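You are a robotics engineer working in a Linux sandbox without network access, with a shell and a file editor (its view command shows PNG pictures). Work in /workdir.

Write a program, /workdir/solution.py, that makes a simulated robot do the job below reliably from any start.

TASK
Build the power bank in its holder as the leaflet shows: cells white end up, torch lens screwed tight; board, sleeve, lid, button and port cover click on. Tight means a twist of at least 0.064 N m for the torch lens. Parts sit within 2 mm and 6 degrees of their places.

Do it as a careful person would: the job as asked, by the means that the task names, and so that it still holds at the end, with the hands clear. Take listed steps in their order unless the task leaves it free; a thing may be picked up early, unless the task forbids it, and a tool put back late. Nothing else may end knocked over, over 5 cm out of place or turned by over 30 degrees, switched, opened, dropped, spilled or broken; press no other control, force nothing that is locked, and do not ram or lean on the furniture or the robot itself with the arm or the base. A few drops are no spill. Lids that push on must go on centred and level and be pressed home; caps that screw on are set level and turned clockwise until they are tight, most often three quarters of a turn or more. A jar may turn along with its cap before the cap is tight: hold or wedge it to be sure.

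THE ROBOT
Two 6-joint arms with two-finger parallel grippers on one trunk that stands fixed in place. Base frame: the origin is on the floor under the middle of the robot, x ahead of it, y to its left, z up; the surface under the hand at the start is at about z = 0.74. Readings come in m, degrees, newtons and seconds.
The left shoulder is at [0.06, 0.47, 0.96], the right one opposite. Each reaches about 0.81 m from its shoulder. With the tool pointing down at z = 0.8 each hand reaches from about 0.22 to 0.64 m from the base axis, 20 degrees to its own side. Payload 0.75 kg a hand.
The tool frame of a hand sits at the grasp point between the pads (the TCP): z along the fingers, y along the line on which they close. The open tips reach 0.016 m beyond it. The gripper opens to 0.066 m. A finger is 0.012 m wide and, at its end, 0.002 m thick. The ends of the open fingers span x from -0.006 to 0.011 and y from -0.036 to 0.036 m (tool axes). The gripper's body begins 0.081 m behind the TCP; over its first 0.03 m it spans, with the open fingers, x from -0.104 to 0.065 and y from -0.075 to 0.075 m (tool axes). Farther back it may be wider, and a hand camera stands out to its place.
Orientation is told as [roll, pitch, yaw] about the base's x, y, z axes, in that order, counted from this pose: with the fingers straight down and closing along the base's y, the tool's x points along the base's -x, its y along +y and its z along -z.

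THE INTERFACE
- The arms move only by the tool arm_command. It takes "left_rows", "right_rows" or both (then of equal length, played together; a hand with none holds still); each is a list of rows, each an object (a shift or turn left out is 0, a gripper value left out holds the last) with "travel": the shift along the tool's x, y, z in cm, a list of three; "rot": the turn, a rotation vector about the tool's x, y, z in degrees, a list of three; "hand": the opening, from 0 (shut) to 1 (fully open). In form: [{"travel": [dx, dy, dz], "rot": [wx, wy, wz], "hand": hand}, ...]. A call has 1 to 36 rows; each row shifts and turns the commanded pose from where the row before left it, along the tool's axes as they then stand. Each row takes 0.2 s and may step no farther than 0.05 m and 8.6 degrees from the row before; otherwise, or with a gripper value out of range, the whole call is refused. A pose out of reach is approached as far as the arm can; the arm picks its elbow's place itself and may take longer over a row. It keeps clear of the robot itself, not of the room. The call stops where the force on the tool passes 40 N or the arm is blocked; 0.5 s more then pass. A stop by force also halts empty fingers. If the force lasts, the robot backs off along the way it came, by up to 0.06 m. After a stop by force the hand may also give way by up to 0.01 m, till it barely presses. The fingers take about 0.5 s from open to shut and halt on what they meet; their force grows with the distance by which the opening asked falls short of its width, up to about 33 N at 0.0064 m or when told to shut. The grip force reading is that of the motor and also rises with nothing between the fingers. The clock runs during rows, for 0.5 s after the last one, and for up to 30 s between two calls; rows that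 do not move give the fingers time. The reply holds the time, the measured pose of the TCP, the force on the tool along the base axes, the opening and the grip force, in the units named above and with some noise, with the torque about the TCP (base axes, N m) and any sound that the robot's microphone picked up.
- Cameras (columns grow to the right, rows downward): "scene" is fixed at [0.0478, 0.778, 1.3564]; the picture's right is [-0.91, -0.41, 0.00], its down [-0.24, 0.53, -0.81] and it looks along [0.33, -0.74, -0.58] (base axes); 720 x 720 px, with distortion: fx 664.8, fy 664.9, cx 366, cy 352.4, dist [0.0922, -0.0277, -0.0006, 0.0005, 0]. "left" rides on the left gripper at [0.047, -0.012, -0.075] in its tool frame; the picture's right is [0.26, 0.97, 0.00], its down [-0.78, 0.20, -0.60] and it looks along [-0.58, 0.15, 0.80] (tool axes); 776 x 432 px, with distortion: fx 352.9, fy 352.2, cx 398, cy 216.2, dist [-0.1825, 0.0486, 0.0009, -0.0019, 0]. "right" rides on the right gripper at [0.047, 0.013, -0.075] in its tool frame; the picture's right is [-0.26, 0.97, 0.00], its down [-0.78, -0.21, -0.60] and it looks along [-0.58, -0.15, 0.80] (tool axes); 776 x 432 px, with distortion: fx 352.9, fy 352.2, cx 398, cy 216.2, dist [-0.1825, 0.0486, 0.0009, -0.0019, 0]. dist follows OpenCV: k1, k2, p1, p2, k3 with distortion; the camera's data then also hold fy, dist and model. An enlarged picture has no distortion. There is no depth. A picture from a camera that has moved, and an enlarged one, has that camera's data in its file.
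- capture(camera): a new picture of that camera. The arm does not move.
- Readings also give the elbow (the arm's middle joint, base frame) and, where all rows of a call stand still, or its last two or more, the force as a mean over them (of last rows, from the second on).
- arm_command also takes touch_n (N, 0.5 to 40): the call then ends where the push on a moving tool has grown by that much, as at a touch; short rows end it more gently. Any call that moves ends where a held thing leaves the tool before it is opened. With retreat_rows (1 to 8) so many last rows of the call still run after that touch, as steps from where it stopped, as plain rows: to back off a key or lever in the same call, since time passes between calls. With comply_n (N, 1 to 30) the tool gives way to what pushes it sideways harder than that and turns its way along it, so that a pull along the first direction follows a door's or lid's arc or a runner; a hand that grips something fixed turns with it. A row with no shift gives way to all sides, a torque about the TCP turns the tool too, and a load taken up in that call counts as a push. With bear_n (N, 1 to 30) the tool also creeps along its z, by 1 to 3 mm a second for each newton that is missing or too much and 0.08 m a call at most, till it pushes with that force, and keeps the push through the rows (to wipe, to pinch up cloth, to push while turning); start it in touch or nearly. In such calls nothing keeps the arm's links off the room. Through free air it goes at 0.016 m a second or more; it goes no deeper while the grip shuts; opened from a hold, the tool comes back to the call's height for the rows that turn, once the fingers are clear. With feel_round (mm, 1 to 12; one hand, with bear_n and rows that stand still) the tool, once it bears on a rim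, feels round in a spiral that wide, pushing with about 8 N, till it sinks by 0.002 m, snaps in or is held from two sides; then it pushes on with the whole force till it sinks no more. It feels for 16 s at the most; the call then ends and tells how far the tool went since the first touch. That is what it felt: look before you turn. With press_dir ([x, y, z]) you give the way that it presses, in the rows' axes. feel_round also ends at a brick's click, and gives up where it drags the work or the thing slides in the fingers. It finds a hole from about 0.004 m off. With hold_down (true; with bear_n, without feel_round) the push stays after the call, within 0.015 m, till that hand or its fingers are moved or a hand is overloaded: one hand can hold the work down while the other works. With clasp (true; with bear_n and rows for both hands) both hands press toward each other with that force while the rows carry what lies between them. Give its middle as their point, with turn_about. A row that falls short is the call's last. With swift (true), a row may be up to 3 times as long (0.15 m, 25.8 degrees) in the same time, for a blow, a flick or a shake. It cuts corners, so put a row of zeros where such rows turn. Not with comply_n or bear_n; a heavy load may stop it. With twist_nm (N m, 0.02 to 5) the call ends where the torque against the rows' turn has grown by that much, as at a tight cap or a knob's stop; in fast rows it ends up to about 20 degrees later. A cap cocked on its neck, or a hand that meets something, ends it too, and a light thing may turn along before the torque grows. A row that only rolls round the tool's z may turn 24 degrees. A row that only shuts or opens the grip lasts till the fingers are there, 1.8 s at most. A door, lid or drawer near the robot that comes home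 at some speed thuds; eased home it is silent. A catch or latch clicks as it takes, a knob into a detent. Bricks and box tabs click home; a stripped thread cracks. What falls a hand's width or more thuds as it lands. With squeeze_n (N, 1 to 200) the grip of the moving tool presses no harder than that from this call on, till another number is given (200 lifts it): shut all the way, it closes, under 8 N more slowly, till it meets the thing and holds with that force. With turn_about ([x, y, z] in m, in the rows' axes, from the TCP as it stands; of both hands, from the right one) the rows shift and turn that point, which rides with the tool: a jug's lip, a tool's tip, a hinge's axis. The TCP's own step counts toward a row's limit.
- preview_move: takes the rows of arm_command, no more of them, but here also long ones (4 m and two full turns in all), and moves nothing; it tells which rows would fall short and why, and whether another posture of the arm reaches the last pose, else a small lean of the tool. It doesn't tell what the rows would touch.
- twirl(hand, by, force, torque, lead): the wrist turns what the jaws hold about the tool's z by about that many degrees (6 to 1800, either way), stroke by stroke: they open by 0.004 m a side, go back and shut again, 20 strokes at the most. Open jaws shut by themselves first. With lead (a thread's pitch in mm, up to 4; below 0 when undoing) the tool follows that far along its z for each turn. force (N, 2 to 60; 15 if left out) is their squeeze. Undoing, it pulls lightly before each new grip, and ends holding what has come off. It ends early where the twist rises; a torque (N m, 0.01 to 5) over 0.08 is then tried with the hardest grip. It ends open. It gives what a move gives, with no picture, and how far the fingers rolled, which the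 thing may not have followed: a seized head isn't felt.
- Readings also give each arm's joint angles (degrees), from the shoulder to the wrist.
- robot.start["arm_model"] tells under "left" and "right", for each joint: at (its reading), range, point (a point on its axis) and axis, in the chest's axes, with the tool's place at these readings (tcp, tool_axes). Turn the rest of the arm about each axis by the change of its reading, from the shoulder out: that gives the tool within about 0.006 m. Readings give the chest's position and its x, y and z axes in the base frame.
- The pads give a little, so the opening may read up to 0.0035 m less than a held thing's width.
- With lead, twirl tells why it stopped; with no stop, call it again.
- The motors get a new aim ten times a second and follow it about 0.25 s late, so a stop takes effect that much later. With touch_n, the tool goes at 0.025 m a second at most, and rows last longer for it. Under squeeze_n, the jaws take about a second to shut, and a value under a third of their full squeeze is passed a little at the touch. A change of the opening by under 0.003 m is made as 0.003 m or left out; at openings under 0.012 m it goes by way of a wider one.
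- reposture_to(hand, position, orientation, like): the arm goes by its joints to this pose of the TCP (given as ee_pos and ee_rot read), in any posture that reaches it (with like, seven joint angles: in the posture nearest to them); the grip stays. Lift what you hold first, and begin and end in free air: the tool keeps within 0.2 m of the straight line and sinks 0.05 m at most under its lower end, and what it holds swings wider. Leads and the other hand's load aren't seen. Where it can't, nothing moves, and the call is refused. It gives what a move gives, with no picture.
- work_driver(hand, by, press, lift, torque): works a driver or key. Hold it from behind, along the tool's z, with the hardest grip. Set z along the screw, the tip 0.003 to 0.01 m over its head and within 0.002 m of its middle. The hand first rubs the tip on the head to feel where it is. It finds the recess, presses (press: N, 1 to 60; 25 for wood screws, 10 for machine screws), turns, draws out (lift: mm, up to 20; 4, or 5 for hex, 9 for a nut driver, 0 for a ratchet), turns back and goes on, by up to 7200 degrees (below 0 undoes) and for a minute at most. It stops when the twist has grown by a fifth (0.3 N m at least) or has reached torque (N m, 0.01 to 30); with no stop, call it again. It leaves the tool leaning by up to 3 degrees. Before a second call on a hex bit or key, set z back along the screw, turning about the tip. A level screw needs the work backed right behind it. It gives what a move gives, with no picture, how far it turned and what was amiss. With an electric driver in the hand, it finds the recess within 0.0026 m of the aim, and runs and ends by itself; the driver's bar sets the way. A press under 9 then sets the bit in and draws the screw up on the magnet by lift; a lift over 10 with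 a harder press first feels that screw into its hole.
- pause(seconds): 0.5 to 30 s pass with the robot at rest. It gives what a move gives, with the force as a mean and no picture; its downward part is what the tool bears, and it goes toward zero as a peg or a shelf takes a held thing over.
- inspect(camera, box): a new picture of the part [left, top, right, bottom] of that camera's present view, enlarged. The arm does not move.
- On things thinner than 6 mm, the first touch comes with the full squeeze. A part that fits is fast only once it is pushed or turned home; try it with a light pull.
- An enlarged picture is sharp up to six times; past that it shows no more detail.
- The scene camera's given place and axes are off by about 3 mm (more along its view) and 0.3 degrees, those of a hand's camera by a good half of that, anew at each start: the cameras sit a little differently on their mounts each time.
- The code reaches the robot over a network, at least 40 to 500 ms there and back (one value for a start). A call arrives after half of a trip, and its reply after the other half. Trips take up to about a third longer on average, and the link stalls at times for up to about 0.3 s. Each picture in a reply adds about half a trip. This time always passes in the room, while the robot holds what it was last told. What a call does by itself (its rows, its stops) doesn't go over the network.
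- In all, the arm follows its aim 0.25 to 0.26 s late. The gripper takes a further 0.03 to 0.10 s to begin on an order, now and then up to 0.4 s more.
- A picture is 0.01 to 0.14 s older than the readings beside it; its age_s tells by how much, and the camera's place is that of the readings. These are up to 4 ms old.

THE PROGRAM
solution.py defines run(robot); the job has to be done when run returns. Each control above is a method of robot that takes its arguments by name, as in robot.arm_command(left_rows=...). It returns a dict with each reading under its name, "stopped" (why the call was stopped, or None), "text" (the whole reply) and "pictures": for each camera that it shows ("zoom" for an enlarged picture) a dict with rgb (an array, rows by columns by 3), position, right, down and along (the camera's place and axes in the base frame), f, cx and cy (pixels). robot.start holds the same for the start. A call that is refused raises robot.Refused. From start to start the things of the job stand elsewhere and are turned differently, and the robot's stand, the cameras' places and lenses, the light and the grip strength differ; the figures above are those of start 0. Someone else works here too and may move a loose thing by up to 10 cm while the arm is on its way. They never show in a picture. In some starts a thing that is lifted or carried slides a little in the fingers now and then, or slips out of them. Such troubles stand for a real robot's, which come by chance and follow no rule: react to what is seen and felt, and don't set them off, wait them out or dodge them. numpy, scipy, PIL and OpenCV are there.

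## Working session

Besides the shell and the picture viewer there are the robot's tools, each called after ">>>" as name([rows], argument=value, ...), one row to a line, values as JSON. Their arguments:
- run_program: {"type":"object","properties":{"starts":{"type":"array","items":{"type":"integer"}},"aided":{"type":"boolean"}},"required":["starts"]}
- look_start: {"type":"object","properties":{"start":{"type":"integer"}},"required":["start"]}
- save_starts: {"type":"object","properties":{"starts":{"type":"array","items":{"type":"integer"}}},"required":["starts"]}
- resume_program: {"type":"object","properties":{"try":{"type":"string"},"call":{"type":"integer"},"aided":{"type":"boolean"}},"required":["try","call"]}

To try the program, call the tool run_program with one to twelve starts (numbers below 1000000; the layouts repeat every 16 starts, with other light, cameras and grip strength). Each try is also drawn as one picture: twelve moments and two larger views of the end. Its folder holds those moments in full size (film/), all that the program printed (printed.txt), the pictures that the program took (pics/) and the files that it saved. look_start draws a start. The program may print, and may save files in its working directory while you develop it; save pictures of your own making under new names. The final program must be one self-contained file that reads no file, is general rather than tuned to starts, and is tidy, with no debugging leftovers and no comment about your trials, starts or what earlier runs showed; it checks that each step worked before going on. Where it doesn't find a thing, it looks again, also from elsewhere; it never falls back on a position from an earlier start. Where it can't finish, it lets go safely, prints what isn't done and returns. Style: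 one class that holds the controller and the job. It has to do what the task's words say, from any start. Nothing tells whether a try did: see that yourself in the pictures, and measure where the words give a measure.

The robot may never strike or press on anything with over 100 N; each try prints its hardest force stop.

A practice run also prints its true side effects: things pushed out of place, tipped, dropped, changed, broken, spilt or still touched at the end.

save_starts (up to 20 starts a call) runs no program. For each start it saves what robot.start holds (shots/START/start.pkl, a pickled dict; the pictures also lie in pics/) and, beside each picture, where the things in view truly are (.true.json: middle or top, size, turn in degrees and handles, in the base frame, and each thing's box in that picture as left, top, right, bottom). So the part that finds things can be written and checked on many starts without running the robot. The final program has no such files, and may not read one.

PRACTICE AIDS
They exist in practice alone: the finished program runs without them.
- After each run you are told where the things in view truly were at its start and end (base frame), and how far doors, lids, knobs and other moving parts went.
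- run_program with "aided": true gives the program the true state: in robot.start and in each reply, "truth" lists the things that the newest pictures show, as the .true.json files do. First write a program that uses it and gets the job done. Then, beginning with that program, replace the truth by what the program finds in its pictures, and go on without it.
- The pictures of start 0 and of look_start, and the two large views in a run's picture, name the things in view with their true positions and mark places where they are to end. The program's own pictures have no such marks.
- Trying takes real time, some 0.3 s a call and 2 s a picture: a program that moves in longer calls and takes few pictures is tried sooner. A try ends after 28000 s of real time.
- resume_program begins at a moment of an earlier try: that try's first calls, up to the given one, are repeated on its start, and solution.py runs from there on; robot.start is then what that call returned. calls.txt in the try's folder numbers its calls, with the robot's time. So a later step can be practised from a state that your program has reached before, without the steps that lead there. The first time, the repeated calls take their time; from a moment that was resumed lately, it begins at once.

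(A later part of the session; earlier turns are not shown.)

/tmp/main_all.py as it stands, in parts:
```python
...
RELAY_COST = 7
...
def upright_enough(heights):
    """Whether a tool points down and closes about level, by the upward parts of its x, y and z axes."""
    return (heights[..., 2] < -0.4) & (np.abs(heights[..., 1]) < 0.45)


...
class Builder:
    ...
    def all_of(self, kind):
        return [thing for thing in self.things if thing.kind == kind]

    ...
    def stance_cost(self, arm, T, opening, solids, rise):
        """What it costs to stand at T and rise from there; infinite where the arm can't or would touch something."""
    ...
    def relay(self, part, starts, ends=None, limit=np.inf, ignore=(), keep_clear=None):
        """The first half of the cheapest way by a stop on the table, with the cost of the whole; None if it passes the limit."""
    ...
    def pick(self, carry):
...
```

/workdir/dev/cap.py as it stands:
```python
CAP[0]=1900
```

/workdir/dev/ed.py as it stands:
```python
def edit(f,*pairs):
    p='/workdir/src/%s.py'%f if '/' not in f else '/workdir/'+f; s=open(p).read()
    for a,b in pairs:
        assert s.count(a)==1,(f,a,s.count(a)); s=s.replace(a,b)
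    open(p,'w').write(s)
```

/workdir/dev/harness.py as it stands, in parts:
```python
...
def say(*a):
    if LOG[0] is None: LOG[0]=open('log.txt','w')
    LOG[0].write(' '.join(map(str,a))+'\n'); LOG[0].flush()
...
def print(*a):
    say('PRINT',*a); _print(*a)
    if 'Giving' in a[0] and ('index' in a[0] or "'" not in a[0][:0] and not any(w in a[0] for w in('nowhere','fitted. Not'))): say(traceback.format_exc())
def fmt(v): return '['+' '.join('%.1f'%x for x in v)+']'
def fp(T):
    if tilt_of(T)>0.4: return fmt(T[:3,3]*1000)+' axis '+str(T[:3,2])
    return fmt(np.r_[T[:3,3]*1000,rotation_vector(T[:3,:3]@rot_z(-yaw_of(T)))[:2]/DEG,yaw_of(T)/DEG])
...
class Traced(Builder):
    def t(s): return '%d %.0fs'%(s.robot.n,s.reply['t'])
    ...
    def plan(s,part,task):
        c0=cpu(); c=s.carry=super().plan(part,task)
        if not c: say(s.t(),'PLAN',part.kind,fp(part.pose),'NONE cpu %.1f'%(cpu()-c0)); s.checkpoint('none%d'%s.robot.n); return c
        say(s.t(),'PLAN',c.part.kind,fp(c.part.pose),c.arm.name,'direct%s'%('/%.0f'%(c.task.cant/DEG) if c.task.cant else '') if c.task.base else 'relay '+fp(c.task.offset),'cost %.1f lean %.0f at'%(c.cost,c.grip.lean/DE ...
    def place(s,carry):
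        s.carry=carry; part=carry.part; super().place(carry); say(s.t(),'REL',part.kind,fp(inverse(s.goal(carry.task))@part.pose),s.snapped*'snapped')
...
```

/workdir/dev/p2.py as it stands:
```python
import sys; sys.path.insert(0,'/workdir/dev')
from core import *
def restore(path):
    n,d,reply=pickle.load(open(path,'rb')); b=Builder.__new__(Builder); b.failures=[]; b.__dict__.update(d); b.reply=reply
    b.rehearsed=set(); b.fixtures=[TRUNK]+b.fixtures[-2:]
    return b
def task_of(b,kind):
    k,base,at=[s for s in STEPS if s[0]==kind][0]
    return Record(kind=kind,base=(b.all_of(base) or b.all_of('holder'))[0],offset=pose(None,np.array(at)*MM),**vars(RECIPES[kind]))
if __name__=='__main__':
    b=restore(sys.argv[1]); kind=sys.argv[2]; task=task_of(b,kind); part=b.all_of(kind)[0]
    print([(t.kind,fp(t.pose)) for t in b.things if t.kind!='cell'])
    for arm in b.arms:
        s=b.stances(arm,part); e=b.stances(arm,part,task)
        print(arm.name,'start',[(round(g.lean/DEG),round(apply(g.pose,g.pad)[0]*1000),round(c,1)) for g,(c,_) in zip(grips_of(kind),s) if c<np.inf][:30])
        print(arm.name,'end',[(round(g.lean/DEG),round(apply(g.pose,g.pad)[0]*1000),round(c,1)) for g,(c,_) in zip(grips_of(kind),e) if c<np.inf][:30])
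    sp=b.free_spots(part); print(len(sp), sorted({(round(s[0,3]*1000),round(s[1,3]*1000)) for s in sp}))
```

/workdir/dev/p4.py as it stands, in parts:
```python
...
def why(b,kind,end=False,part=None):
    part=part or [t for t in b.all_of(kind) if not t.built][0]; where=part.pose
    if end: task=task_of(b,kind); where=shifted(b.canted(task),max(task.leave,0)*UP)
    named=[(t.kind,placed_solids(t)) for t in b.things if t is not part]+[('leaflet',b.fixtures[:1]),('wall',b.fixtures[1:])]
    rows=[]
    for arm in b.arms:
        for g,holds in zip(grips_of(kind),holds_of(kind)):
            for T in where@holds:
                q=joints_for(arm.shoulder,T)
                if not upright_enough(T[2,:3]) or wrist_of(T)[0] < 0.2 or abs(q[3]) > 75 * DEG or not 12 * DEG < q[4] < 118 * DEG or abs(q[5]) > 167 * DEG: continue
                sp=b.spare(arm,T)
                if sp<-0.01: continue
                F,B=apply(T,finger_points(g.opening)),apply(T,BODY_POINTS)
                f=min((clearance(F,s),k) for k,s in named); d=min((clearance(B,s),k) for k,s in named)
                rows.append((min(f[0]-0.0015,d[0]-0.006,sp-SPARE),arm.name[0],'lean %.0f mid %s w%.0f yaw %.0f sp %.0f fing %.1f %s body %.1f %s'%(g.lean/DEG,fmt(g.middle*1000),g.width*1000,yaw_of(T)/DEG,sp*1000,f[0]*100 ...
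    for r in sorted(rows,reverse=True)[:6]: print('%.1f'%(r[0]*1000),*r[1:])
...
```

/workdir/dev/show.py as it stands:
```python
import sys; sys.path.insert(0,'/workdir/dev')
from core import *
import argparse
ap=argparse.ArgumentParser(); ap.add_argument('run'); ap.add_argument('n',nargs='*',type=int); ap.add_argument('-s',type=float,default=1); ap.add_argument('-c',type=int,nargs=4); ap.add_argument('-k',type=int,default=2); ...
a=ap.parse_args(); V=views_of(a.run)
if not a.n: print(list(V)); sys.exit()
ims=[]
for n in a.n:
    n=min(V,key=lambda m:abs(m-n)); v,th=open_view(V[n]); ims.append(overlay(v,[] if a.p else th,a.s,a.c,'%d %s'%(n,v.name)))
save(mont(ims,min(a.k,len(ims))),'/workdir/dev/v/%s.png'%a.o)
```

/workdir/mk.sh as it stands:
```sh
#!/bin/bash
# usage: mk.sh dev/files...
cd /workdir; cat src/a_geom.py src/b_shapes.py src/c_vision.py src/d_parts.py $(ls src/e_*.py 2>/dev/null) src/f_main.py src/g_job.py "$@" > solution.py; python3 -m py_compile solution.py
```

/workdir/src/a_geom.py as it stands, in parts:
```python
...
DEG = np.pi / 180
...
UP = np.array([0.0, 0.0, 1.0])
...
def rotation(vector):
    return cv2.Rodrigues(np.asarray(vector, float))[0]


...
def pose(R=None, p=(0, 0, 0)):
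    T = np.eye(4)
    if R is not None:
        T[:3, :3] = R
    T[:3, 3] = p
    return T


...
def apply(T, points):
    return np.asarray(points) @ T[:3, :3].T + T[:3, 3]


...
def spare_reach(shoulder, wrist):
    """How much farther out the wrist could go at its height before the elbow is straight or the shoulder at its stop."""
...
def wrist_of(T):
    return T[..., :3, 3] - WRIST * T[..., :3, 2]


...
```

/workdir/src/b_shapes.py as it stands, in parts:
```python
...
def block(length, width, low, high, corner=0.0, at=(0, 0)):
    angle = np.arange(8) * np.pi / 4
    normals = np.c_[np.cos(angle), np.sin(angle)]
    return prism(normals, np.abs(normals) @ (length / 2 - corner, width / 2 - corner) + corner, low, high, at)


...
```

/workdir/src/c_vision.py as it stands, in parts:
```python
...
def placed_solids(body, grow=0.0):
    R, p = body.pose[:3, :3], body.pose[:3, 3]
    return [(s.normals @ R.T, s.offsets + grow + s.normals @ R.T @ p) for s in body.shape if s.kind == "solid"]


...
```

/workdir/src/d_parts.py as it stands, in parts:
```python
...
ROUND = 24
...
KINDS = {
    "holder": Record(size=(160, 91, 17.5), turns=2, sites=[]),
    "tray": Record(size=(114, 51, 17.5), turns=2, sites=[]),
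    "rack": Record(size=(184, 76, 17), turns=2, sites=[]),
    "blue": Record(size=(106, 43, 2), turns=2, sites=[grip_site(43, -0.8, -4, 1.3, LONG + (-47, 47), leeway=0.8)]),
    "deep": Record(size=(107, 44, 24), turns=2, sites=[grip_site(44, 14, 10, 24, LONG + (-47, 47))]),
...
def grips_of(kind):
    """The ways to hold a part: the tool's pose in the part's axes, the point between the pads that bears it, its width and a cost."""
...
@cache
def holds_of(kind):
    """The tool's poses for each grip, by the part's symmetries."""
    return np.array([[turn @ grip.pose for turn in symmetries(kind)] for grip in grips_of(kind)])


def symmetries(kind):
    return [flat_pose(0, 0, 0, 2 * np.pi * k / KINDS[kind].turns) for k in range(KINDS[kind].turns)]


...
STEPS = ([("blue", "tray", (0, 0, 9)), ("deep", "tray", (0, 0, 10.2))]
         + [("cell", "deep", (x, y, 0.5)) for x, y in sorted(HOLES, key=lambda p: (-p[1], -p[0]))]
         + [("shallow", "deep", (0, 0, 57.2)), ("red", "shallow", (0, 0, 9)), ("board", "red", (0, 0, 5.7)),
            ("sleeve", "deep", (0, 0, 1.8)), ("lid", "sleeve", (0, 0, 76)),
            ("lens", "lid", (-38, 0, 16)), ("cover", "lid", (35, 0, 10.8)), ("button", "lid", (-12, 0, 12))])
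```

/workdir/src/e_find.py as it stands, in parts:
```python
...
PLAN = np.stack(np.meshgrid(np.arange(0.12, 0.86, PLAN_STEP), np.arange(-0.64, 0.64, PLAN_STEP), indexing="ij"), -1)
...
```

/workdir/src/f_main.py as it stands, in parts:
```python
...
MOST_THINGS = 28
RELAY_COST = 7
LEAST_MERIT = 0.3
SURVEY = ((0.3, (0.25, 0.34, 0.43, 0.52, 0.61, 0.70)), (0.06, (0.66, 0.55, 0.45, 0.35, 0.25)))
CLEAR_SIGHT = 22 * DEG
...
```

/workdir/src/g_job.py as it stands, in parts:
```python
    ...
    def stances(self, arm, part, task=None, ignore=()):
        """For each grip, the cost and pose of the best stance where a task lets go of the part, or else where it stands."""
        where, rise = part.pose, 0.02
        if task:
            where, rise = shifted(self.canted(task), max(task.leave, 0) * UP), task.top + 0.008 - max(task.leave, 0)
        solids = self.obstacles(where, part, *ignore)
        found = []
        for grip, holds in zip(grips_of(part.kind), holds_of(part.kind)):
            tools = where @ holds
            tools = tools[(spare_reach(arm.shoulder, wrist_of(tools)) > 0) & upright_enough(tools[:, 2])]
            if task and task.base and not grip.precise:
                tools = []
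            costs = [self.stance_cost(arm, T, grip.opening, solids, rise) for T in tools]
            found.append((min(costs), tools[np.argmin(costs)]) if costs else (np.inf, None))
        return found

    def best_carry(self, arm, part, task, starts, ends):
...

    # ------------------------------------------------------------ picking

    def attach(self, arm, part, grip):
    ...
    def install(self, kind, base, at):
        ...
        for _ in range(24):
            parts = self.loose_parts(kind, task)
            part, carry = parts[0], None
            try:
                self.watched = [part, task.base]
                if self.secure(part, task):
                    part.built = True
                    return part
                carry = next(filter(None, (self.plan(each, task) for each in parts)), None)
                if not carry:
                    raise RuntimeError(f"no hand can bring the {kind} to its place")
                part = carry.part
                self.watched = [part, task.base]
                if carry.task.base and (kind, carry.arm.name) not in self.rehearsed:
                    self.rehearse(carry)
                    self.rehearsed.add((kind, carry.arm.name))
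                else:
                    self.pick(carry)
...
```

```bash
cd /workdir; sed -i "s/fmt(g.middle\*1000)/fmt(apply(g.pose,g.pad)*1000)/; s/\[('leaflet',b.fixtures\[:1\]),('wall',b.fixtures\[1:\])\]/list(zip(('trunk','leaflet','wall'),[[f] for f in b.fixtures]))/; s/if sp<-0.01: continue/if sp<-0.03: continue/" dev/p4.py; python3 dev/p4.py runs/028_start50/ck_none732.pkl cover; python3 dev/p4.py runs/028_start53/ck_none488.pkl board; python3 dev/p4.py runs/028_start51/ck_none604.pkl sleeve;  grep -B3 -A1 NONE runs/028_start51/log.txt | head -8 | cut -c1-200; python3 dev/show.py runs/028_start50 $(grep -A6 "ROUND cover" runs/028_start50/log.txt | grep look | head -4 | cut -d' ' -f1) -s 1 -k 2
```

```text
-10.9 l lean 32 mid [0.0 0.0 6.9] w28 yaw -17 sp 126 fing -9.4 leaflet body -3.3 leaflet
-10.9 l lean -32 mid [0.0 -0.0 6.9] w28 yaw 163 sp 122 fing -9.4 leaflet body -3.5 leaflet
-11.4 l lean -32 mid [-0.0 0.0 6.9] w20 yaw 75 sp -6 fing 18.0 leaflet body -0.8 leaflet
-11.7 l lean -24 mid [0.0 0.0 6.9] w20 yaw 74 sp 2 fing 15.1 leaflet body -5.7 leaflet
-12.1 l lean 24 mid [0.0 0.0 6.9] w20 yaw -106 sp 1 fing 15.1 leaflet body -6.1 leaflet
-13.1 l lean 32 mid [0.0 0.0 6.9] w20 yaw -105 sp -8 fing 18.0 leaflet body 7.4 leaflet
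-3.7 l lean 16 mid [35.0 0.0 11.0] w20 yaw -6 sp 10 fing -2.2 shallow body 15.2 red
-7.2 l lean 24 mid [35.0 0.0 11.2] w20 yaw -6 sp 33 fing -5.7 cell body 5.9 red
-7.7 l lean 48 mid [-38.0 0.0 8.6] w14 yaw -6 sp 41 fing -3.7 shallow body -1.7 red
-8.4 l lean -24 mid [35.0 0.0 11.2] w20 yaw 174 sp 29 fing -5.7 cell body -2.4 shallow
-8.4 l lean 32 mid [35.0 0.0 11.2] w20 yaw -6 sp 54 fing -4.6 shallow body -2.4 red
-8.5 l lean -16 mid [35.0 0.0 11.0] w20 yaw 174 sp 5 fing -2.2 shallow body -2.5 red
70.3 r lean 32 mid [56.2 10.0 73.4] w2 yaw 1 sp 108 fing 73.2 lid body 76.3 leaflet
70.3 r lean -32 mid [56.2 10.0 73.4] w2 yaw -179 sp 104 fing 73.2 lid body 76.3 leaflet
70.3 r lean 24 mid [56.2 10.0 73.7] w2 yaw 1 sp 84 fing 77.0 lid body 76.3 leaflet
70.3 r lean -24 mid [56.2 10.0 73.7] w2 yaw -179 sp 79 fing 77.0 lid body 76.3 leaflet
68.6 r lean -24 mid [56.2 -0.0 73.7] w2 yaw -179 sp 89 fing 70.1 lid body 76.3 leaflet
68.6 r lean 24 mid [56.2 0.0 73.7] w2 yaw 1 sp 93 fing 70.1 lid body 76.3 leaflet
604 1048s look l red?:1/1.00/0 holder?:33/0.30/1 board:181/0.93/0 
604 1048s REL board [-0.9 -0.2 -0.2 -0.0 0.0 -0.2] snapped
604 1048s SEC board True [-0.9 -0.2 -0.2 -0.0 0.0 -0.2]
604 1048s PLAN sleeve [627.8 -252.3 739.4 0.3 0.3 91.2] NONE cpu 1.1
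PRINT Trying again: no hand can bring the sleeve to its place.
--
615 1081s look r  
617 1086s look r  
```

View /workdir/dev/v/a.png

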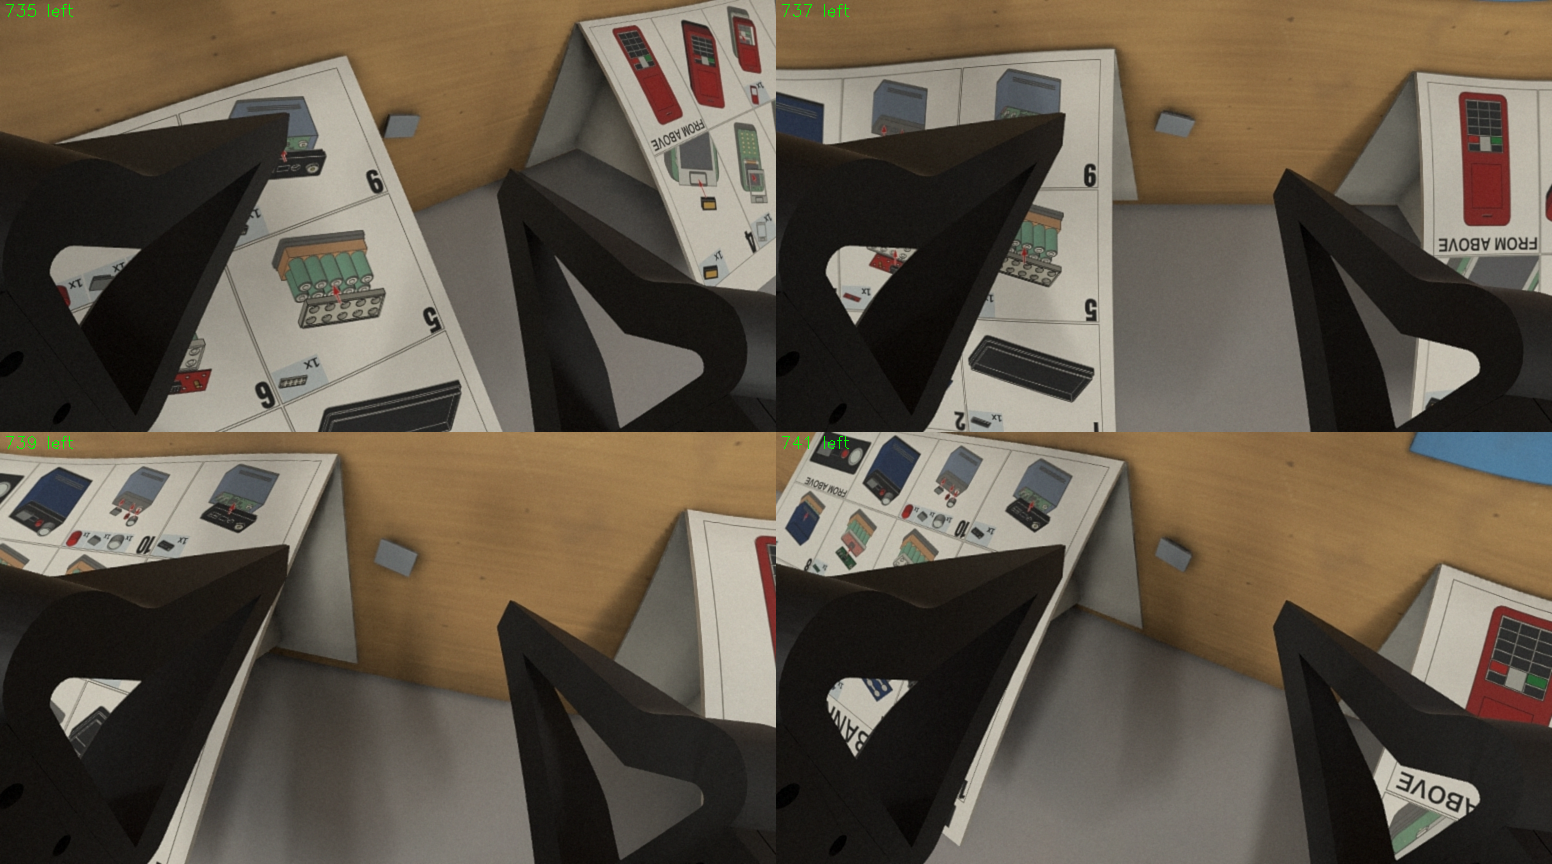

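```bash
cd /workdir; python3 - <<'E'
import sys; sys.path.insert(0,'/workdir/dev')
from ed import edit
edit('d_parts',
('''@cache
def holds_of(kind):
    """The tool's poses for each grip, by the part's symmetries."""
    return np.array([[turn @ grip.pose for turn in symmetries(kind)] for grip in grips_of(kind)])
''','''@cache
def holds_of(kind, roll=0.0):
    """The tool's poses for each grip, by the part's symmetries; roll tilts the line on which the fingers close."""
    holds = []
    for grip in grips_of(kind):
        middle, R = apply(grip.pose, grip.pad), rotation(roll * np.cross(UP, grip.pose[:3, 1]))
        rolled = pose(R, middle - R @ middle - grip.width * abs(roll) / 4 * UP) @ grip.pose
        holds.append([turn @ rolled for turn in symmetries(kind)])
    return np.array(holds)
'''))
edit('f_main',("RELAY_COST = 7\n","RELAY_COST = 7\nROLL, ROLL_COST = 7 * DEG, 9\n"))
edit('g_job',
('''        found = []
        for grip, holds in zip(grips_of(part.kind), holds_of(part.kind)):
            tools = where @ holds
            tools = tools[(spare_reach(arm.shoulder, wrist_of(tools)) > 0) & upright_enough(tools[:, 2])]
            if task and task.base and not grip.precise:
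                tools = []
            costs = [self.stance_cost(arm, T, grip.opening, solids, rise) for T in tools]
            found.append((min(costs), tools[np.argmin(costs)]) if costs else (np.inf, None))
        return found
''','''        found = [(np.inf, None)] * len(grips_of(part.kind))
        for roll in (0.0,) if task or KINDS[part.kind].turns == ROUND else (0.0, ROLL, -ROLL):
            extra = ROLL_COST * abs(roll) / ROLL
            for k, (grip, holds) in enumerate(zip(grips_of(part.kind), holds_of(part.kind, roll))):
                if found[k][0] > extra and (grip.precise or not (task and task.base)):
                    tools = where @ holds
                    for T in tools[(spare_reach(arm.shoulder, wrist_of(tools)) > 0) & upright_enough(tools[:, 2])]:
                        found[k] = min(found[k], (extra + self.stance_cost(arm, T, grip.opening, solids, rise), T), key=lambda s: s[0])
        return found
'''),
('''    # ------------------------------------------------------------ picking
''','''    def early_fetch(self):
        """A carry that brings out a part which the finished stack would hem in; None if there is no such part."""
        holder, fixtures = self.all_of("holder")[0], self.fixtures
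        stack = placed_solids(Record(shape=[block(114, 51, 0, 96)], pose=holder.pose))
        for part in self.things:
            if part.kind in LATE_PARTS and np.linalg.norm((part.pose - holder.pose)[:2, 3]) < 0.14:
                now = [self.stances(arm, part) for arm in self.arms]
                self.fixtures = fixtures + stack
                later = [self.stances(arm, part) for arm in self.arms]
                first, second = (min(cost + grip.cost for each in stances for (cost, _), grip in zip(each, grips_of(part.kind)))
                                 for stances in (now, later))
                carry = self.relay(part, now) if second > first + RELAY_COST else None
                self.fixtures = fixtures
                if carry:
                    return carry
        return None

    # ------------------------------------------------------------ picking
'''),
('''                carry = next(filter(None, (self.plan(each, task) for each in parts)), None)
''','''                carry = (kind == "deep" and self.early_fetch()) or next(filter(None, (self.plan(each, task) for each in parts)), None)
'''))
edit('d_parts',('''("button", "lid", (-12, 0, 12))])''','''("button", "lid", (-12, 0, 12))])
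LATE_PARTS = [kind for kind, _, _ in STEPS[12:]]'''))
edit('dev/harness.py',("    def place(s,carry):","""    def early_fetch(s):
        c=super().early_fetch()
        if c: say(s.t(),'EARLY PLAN',c.part.kind,fp(c.part.pose),c.arm.name,fp(c.task.offset),'cost %.1f lean %.0f'%(c.cost,c.grip.lean/DEG))
        return c
    def place(s,carry):"""))
E
cat > dev/p5.py <<'E'
import sys,time; sys.path.insert(0,'/workdir/dev')
from p2 import *
def tell(c): return c and '%s %s lean %.0f w%.0f at %s roll %.0f cost %.1f -> %s'%(c.part.kind,c.arm.name,c.grip.lean/DEG,c.grip.width*1000,fmt(apply(c.grip.pose,c.grip.pad)*1000),np.arcsin(c.pick[2,1])/DEG,c.cost,'goal' if c.task.base else fp(c.task.offset))
if __name__=='__main__':
  b=restore(sys.argv[1]); kind=sys.argv[2]; c0=time.process_time()
  if kind=='early': print(tell(b.early_fetch()))
  else: print(tell(b.plan([t for t in b.all_of(kind) if not t.built][0],task_of(b,kind))))
  print('cpu %.1f'%(time.process_time()-c0))
E
python3 dev/p5.py runs/028_start50/ck_none732.pkl cover; python3 dev/p5.py runs/028_start53/ck_none488.pkl board; python3 dev/p5.py runs/028_start51/ck_none604.pkl sleeve; for s in 48 49 50 51 52 53 54 55 56 57 58 61; do python3 dev/p5.py runs/028_start$s/ck_deep.pkl early 2>&1 | head -1; done; python3 dev/p2.py runs/028_start51/ck_none604.pkl sleeve | sed 's/np.float64//g' | cut -c1-900
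```

```text
cover left lean 32 w20 at [0.0 0.0 6.9] roll -4 cost 15.1 -> goal
cpu 0.5
None
cpu 2.3
sleeve right lean 40 w51 at [15.0 0.0 73.1] roll -0 cost 3.8 -> goal
cpu 0.3
None
None
None
None
None
board left lean -24 w20 at [35.0 0.0 11.2] roll -1 cost 14.3 -> [351.4 100.0 740.0 0.0 0.0 90.0]
None
Traceback (most recent call last):
None
None
None
None
[('deep', '[472.4 57.6 748.7 -1.6 0.2 -89.2]'), ('blue', '[473.0 56.4 748.2 -0.2 0.0 -88.7]'), ('red', '[472.5 57.0 816.2 0.3 3.6 -88.5]'), ('holder', '[471.5 55.1 745.5 1.1 10.4 -88.7]'), ('shallow', '[472.9 56.8 807.3 -0.4 0.1 -88.7]'), ('sleeve', '[627.8 -252.3 739.4 0.3 0.3 91.2]'), ('lid', '[515.3 -289.8 739.1 -0.1 -0.0 86.5]'), ('lens', '[401.7 362.3 739.0 -0.3 0.1 -2.4]'), ('button', '[299.6 21.5 740.3 -0.2 0.1 3.2]'), ('cover', '[321.0 106.3 740.1 -0.2 -5.1 85.4]'), ('board', '[472.9 57.8 821.7 0.0 0.0 -88.6]')]
left start []
left end [(-48, 0, (0.5)), (-48, -15, (0.5)), (-48, 15, (0.6)), (-48, -30, (0.5)), (-48, 30, (0.8)), (-48, -42, (0.5)), (-48, 42, (1.6)), (-40, 0, (0.4)), (-40, -15, (0.4)), (-40, 15, (0.5)), (-40, -30, (0.4)), (-40, 30, (0.5)), (-40, -42, (0.4)), (-40, 42, (0.7)), (-32, 0, (0.3)), (-32, -15, (0.3)), (-32, 15, (0.4)), (-32, -30, (0.3)), (-32, 30, (0.4)), (-32, -42, (0.3)), (-32, 42, (0.4)), (-24, 0, (0.3)), (-24, -15, (0.3)), (-24, 15, (0.3)), (-24, -30, (0.3)), (-24, 30, (0.3)), (-24, -42, (0.3)), (-24, 42, (0.3)), (-16, 0, (0.2)), (-16, -15, (0.2))]
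right start [(-48, 0, (0.9)), (-48, -15, (0.9)), (-48, 15, (1.0)), (-48, -30, (0.8)), (-48, 30, (1.1)), (-48, -42, (0.8)), (-48, 42, (1.3)), (-40, 0, (0.8)), (-40, -15, (0.7)), (-40, 15, (1.0)), (-40, -30, (0.7)), (-40, 30, (1.1)), (-40, -42, (0.7)), (-40, 42, (1.3)), (-32, 0, (1.0)), (-32, -15, (0.8)), (-32, 15, (1.2)), (-32, -30, (0.7)), (-32, 30, (1.4)), (-32, -42, (0.7)), (-32, 42, (1.8)), (-24, 0, (1.5)), (-24, -15, (1.2)), (-24, 15, (2.3)), (-24, -30, (1.0)), (-24, 30, (4.9)), (-24, -42, (0.9)), (-24, 42, (9.9)), (-16, 0, (9.8)), (-16, -15, (2.6))]
right end [(-48, 0, (0.4)), (-48, -15, (0.4)), (-48, 15, (0.7)), (-48, -30, (0.4)), (-48, 30, (1.6)), (-48, -42, (0.4)), (-48, 42, (4.9)), (-40, 0, (1.0)), (-40, -15, (0.5)), (-40, 15, (2.3)), (-40, -30, (0.3)), (-40, -42, (0.3)), (-32, -15, (1.9)), (-32, -30, (0.9)), (-32, -42, (0.5)), (-24, -42, (2.9)), (24, 42, (1.9)), (32, 15, (1.7)), (32, 30, (1.0)), (32, 42, (0.7)), (40, 0, (1.0)), (40, -15, (1.8)), (40, 15, (0.6)), (40, 30, (0.5)), (40, 42, (0.5)), (48, 0, (0.5)), (48, -15, (0.7)), (48, 15, (0.4)), (48, -30, (1.2)), (48, 30, (0.4))]
582 [(292, -320), (292, 200), (292, 360), (312, -340), (312, -320), (312, -300), (312, -280), (312, -260), (312, 180), (312, 200), (312, 320), (312, 360), (332, -340), (332, -320), (332, -300), (332, -280), (332, -260), (332, 20), (332, 160), (332, 180), (332, 200), (332, 220), (332, 320), (332, 340), (332, 360), (352, -340), (352, -320), (352, -300), (352, -280), (352, -260), (352, -240), (352, 0), (352, 20), (352, 40), (352, 160), (352, 180), (352, 200), (352, 220), (352, 240), (352, 300), (352, 320), (352, 340), (352, 360), (372, -340), (372, -320), (372, -300), (372, -280), (372, -260), (372, -240), (372, 20), (372, 40), (372, 60), (372, 80), (372, 100), (372, 120), (372, 140), (372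, 160), (372, 180), (372, 200), (372, 220), (372, 240), (372, 260), (372, 280), (372, 300), (392, -340), (392, -320), (392, -300), (392, -280), (392, -260), (392, -240), (392, 40), (392, 60), (392, 80), (3
```

```bash
cd /workdir && ./mk.sh dev/harness.py dev/cap.py && wc -l solution.py src/*.py && timeout 550 python3 dev/dry.py 0 | tail -20
```

```text
  2282 solution.py
   207 src/a_geom.py
   160 src/b_shapes.py
   280 src/c_vision.py
   156 src/d_parts.py
   151 src/e_find.py
   592 src/f_main.py
   631 src/g_job.py
  4459 total
605 797s steer 1 [0.0 -0.0 0.0 -0.0 0.0 -0.0]
606 798s attach button width 11.6 0.1
608 799s look l lid:50/1.00/0 button:50/1.00/0 hand[0.0 0.0 0.0 0.0 0.0 0.0]
612 809s look l lid:50/1.00/0 button:50/1.00/0 hand[0.0 0.0 0.0 0.0 0.0 0.0]
614 810s look l lid:50/1.00/0 button:50/1.00/0 hand[0.0 0.0 0.0 0.0 0.0 0.0]
    f 615 [-0.9 -1.0 -2.0 -0.5 0.4 30.0] F [-0.4 0.1 -0.2]
    f 616 [-0.4 -0.4 -2.0 -0.5 0.4 30.0] F [-0.4 0.1 -0.2]
   push 26
    p 617 [-2.6 1.7 -10.1] F [-0.4 0.1 -0.2]
    p 618 [-2.1 1.2 -10.1] F [-0.4 0.1 -0.2]
    p 619 [0.6 -0.4 -0.0] F [-0.4 0.1 -0.2]
    f 620 [-0.0 0.1 -2.0 -0.5 0.4 30.0] F [-0.4 0.1 -0.2]
622 818s look l lid:50/1.00/0 button:50/1.00/0 
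622 818s REL button [0.0 0.0 0.0 0.0 0.0 0.0] snapped
622 818s SEC button True [0.0 0.0 0.0 0.0 0.0 0.0]
PRINT The power bank is built.
left err [0.0 0.0 0.0 0.0 0.0 0.0] [0.0 0.0 0.0 0.0 0.0 0.0] [0.0 0.0 0.0 0.0 0.0 0.0] [0.0 0.0 0.0 0.0 0.0 0.0]
right err [0.0 0.0 0.0 0.0 0.0 0.0] [0.0 0.0 0.0 0.0 0.0 0.0] [0.0 0.0 0.0 0.0 0.0 0.0] [0.0 0.0 0.0 0.0 0.0 0.0]
625 827s END cpu 27
```

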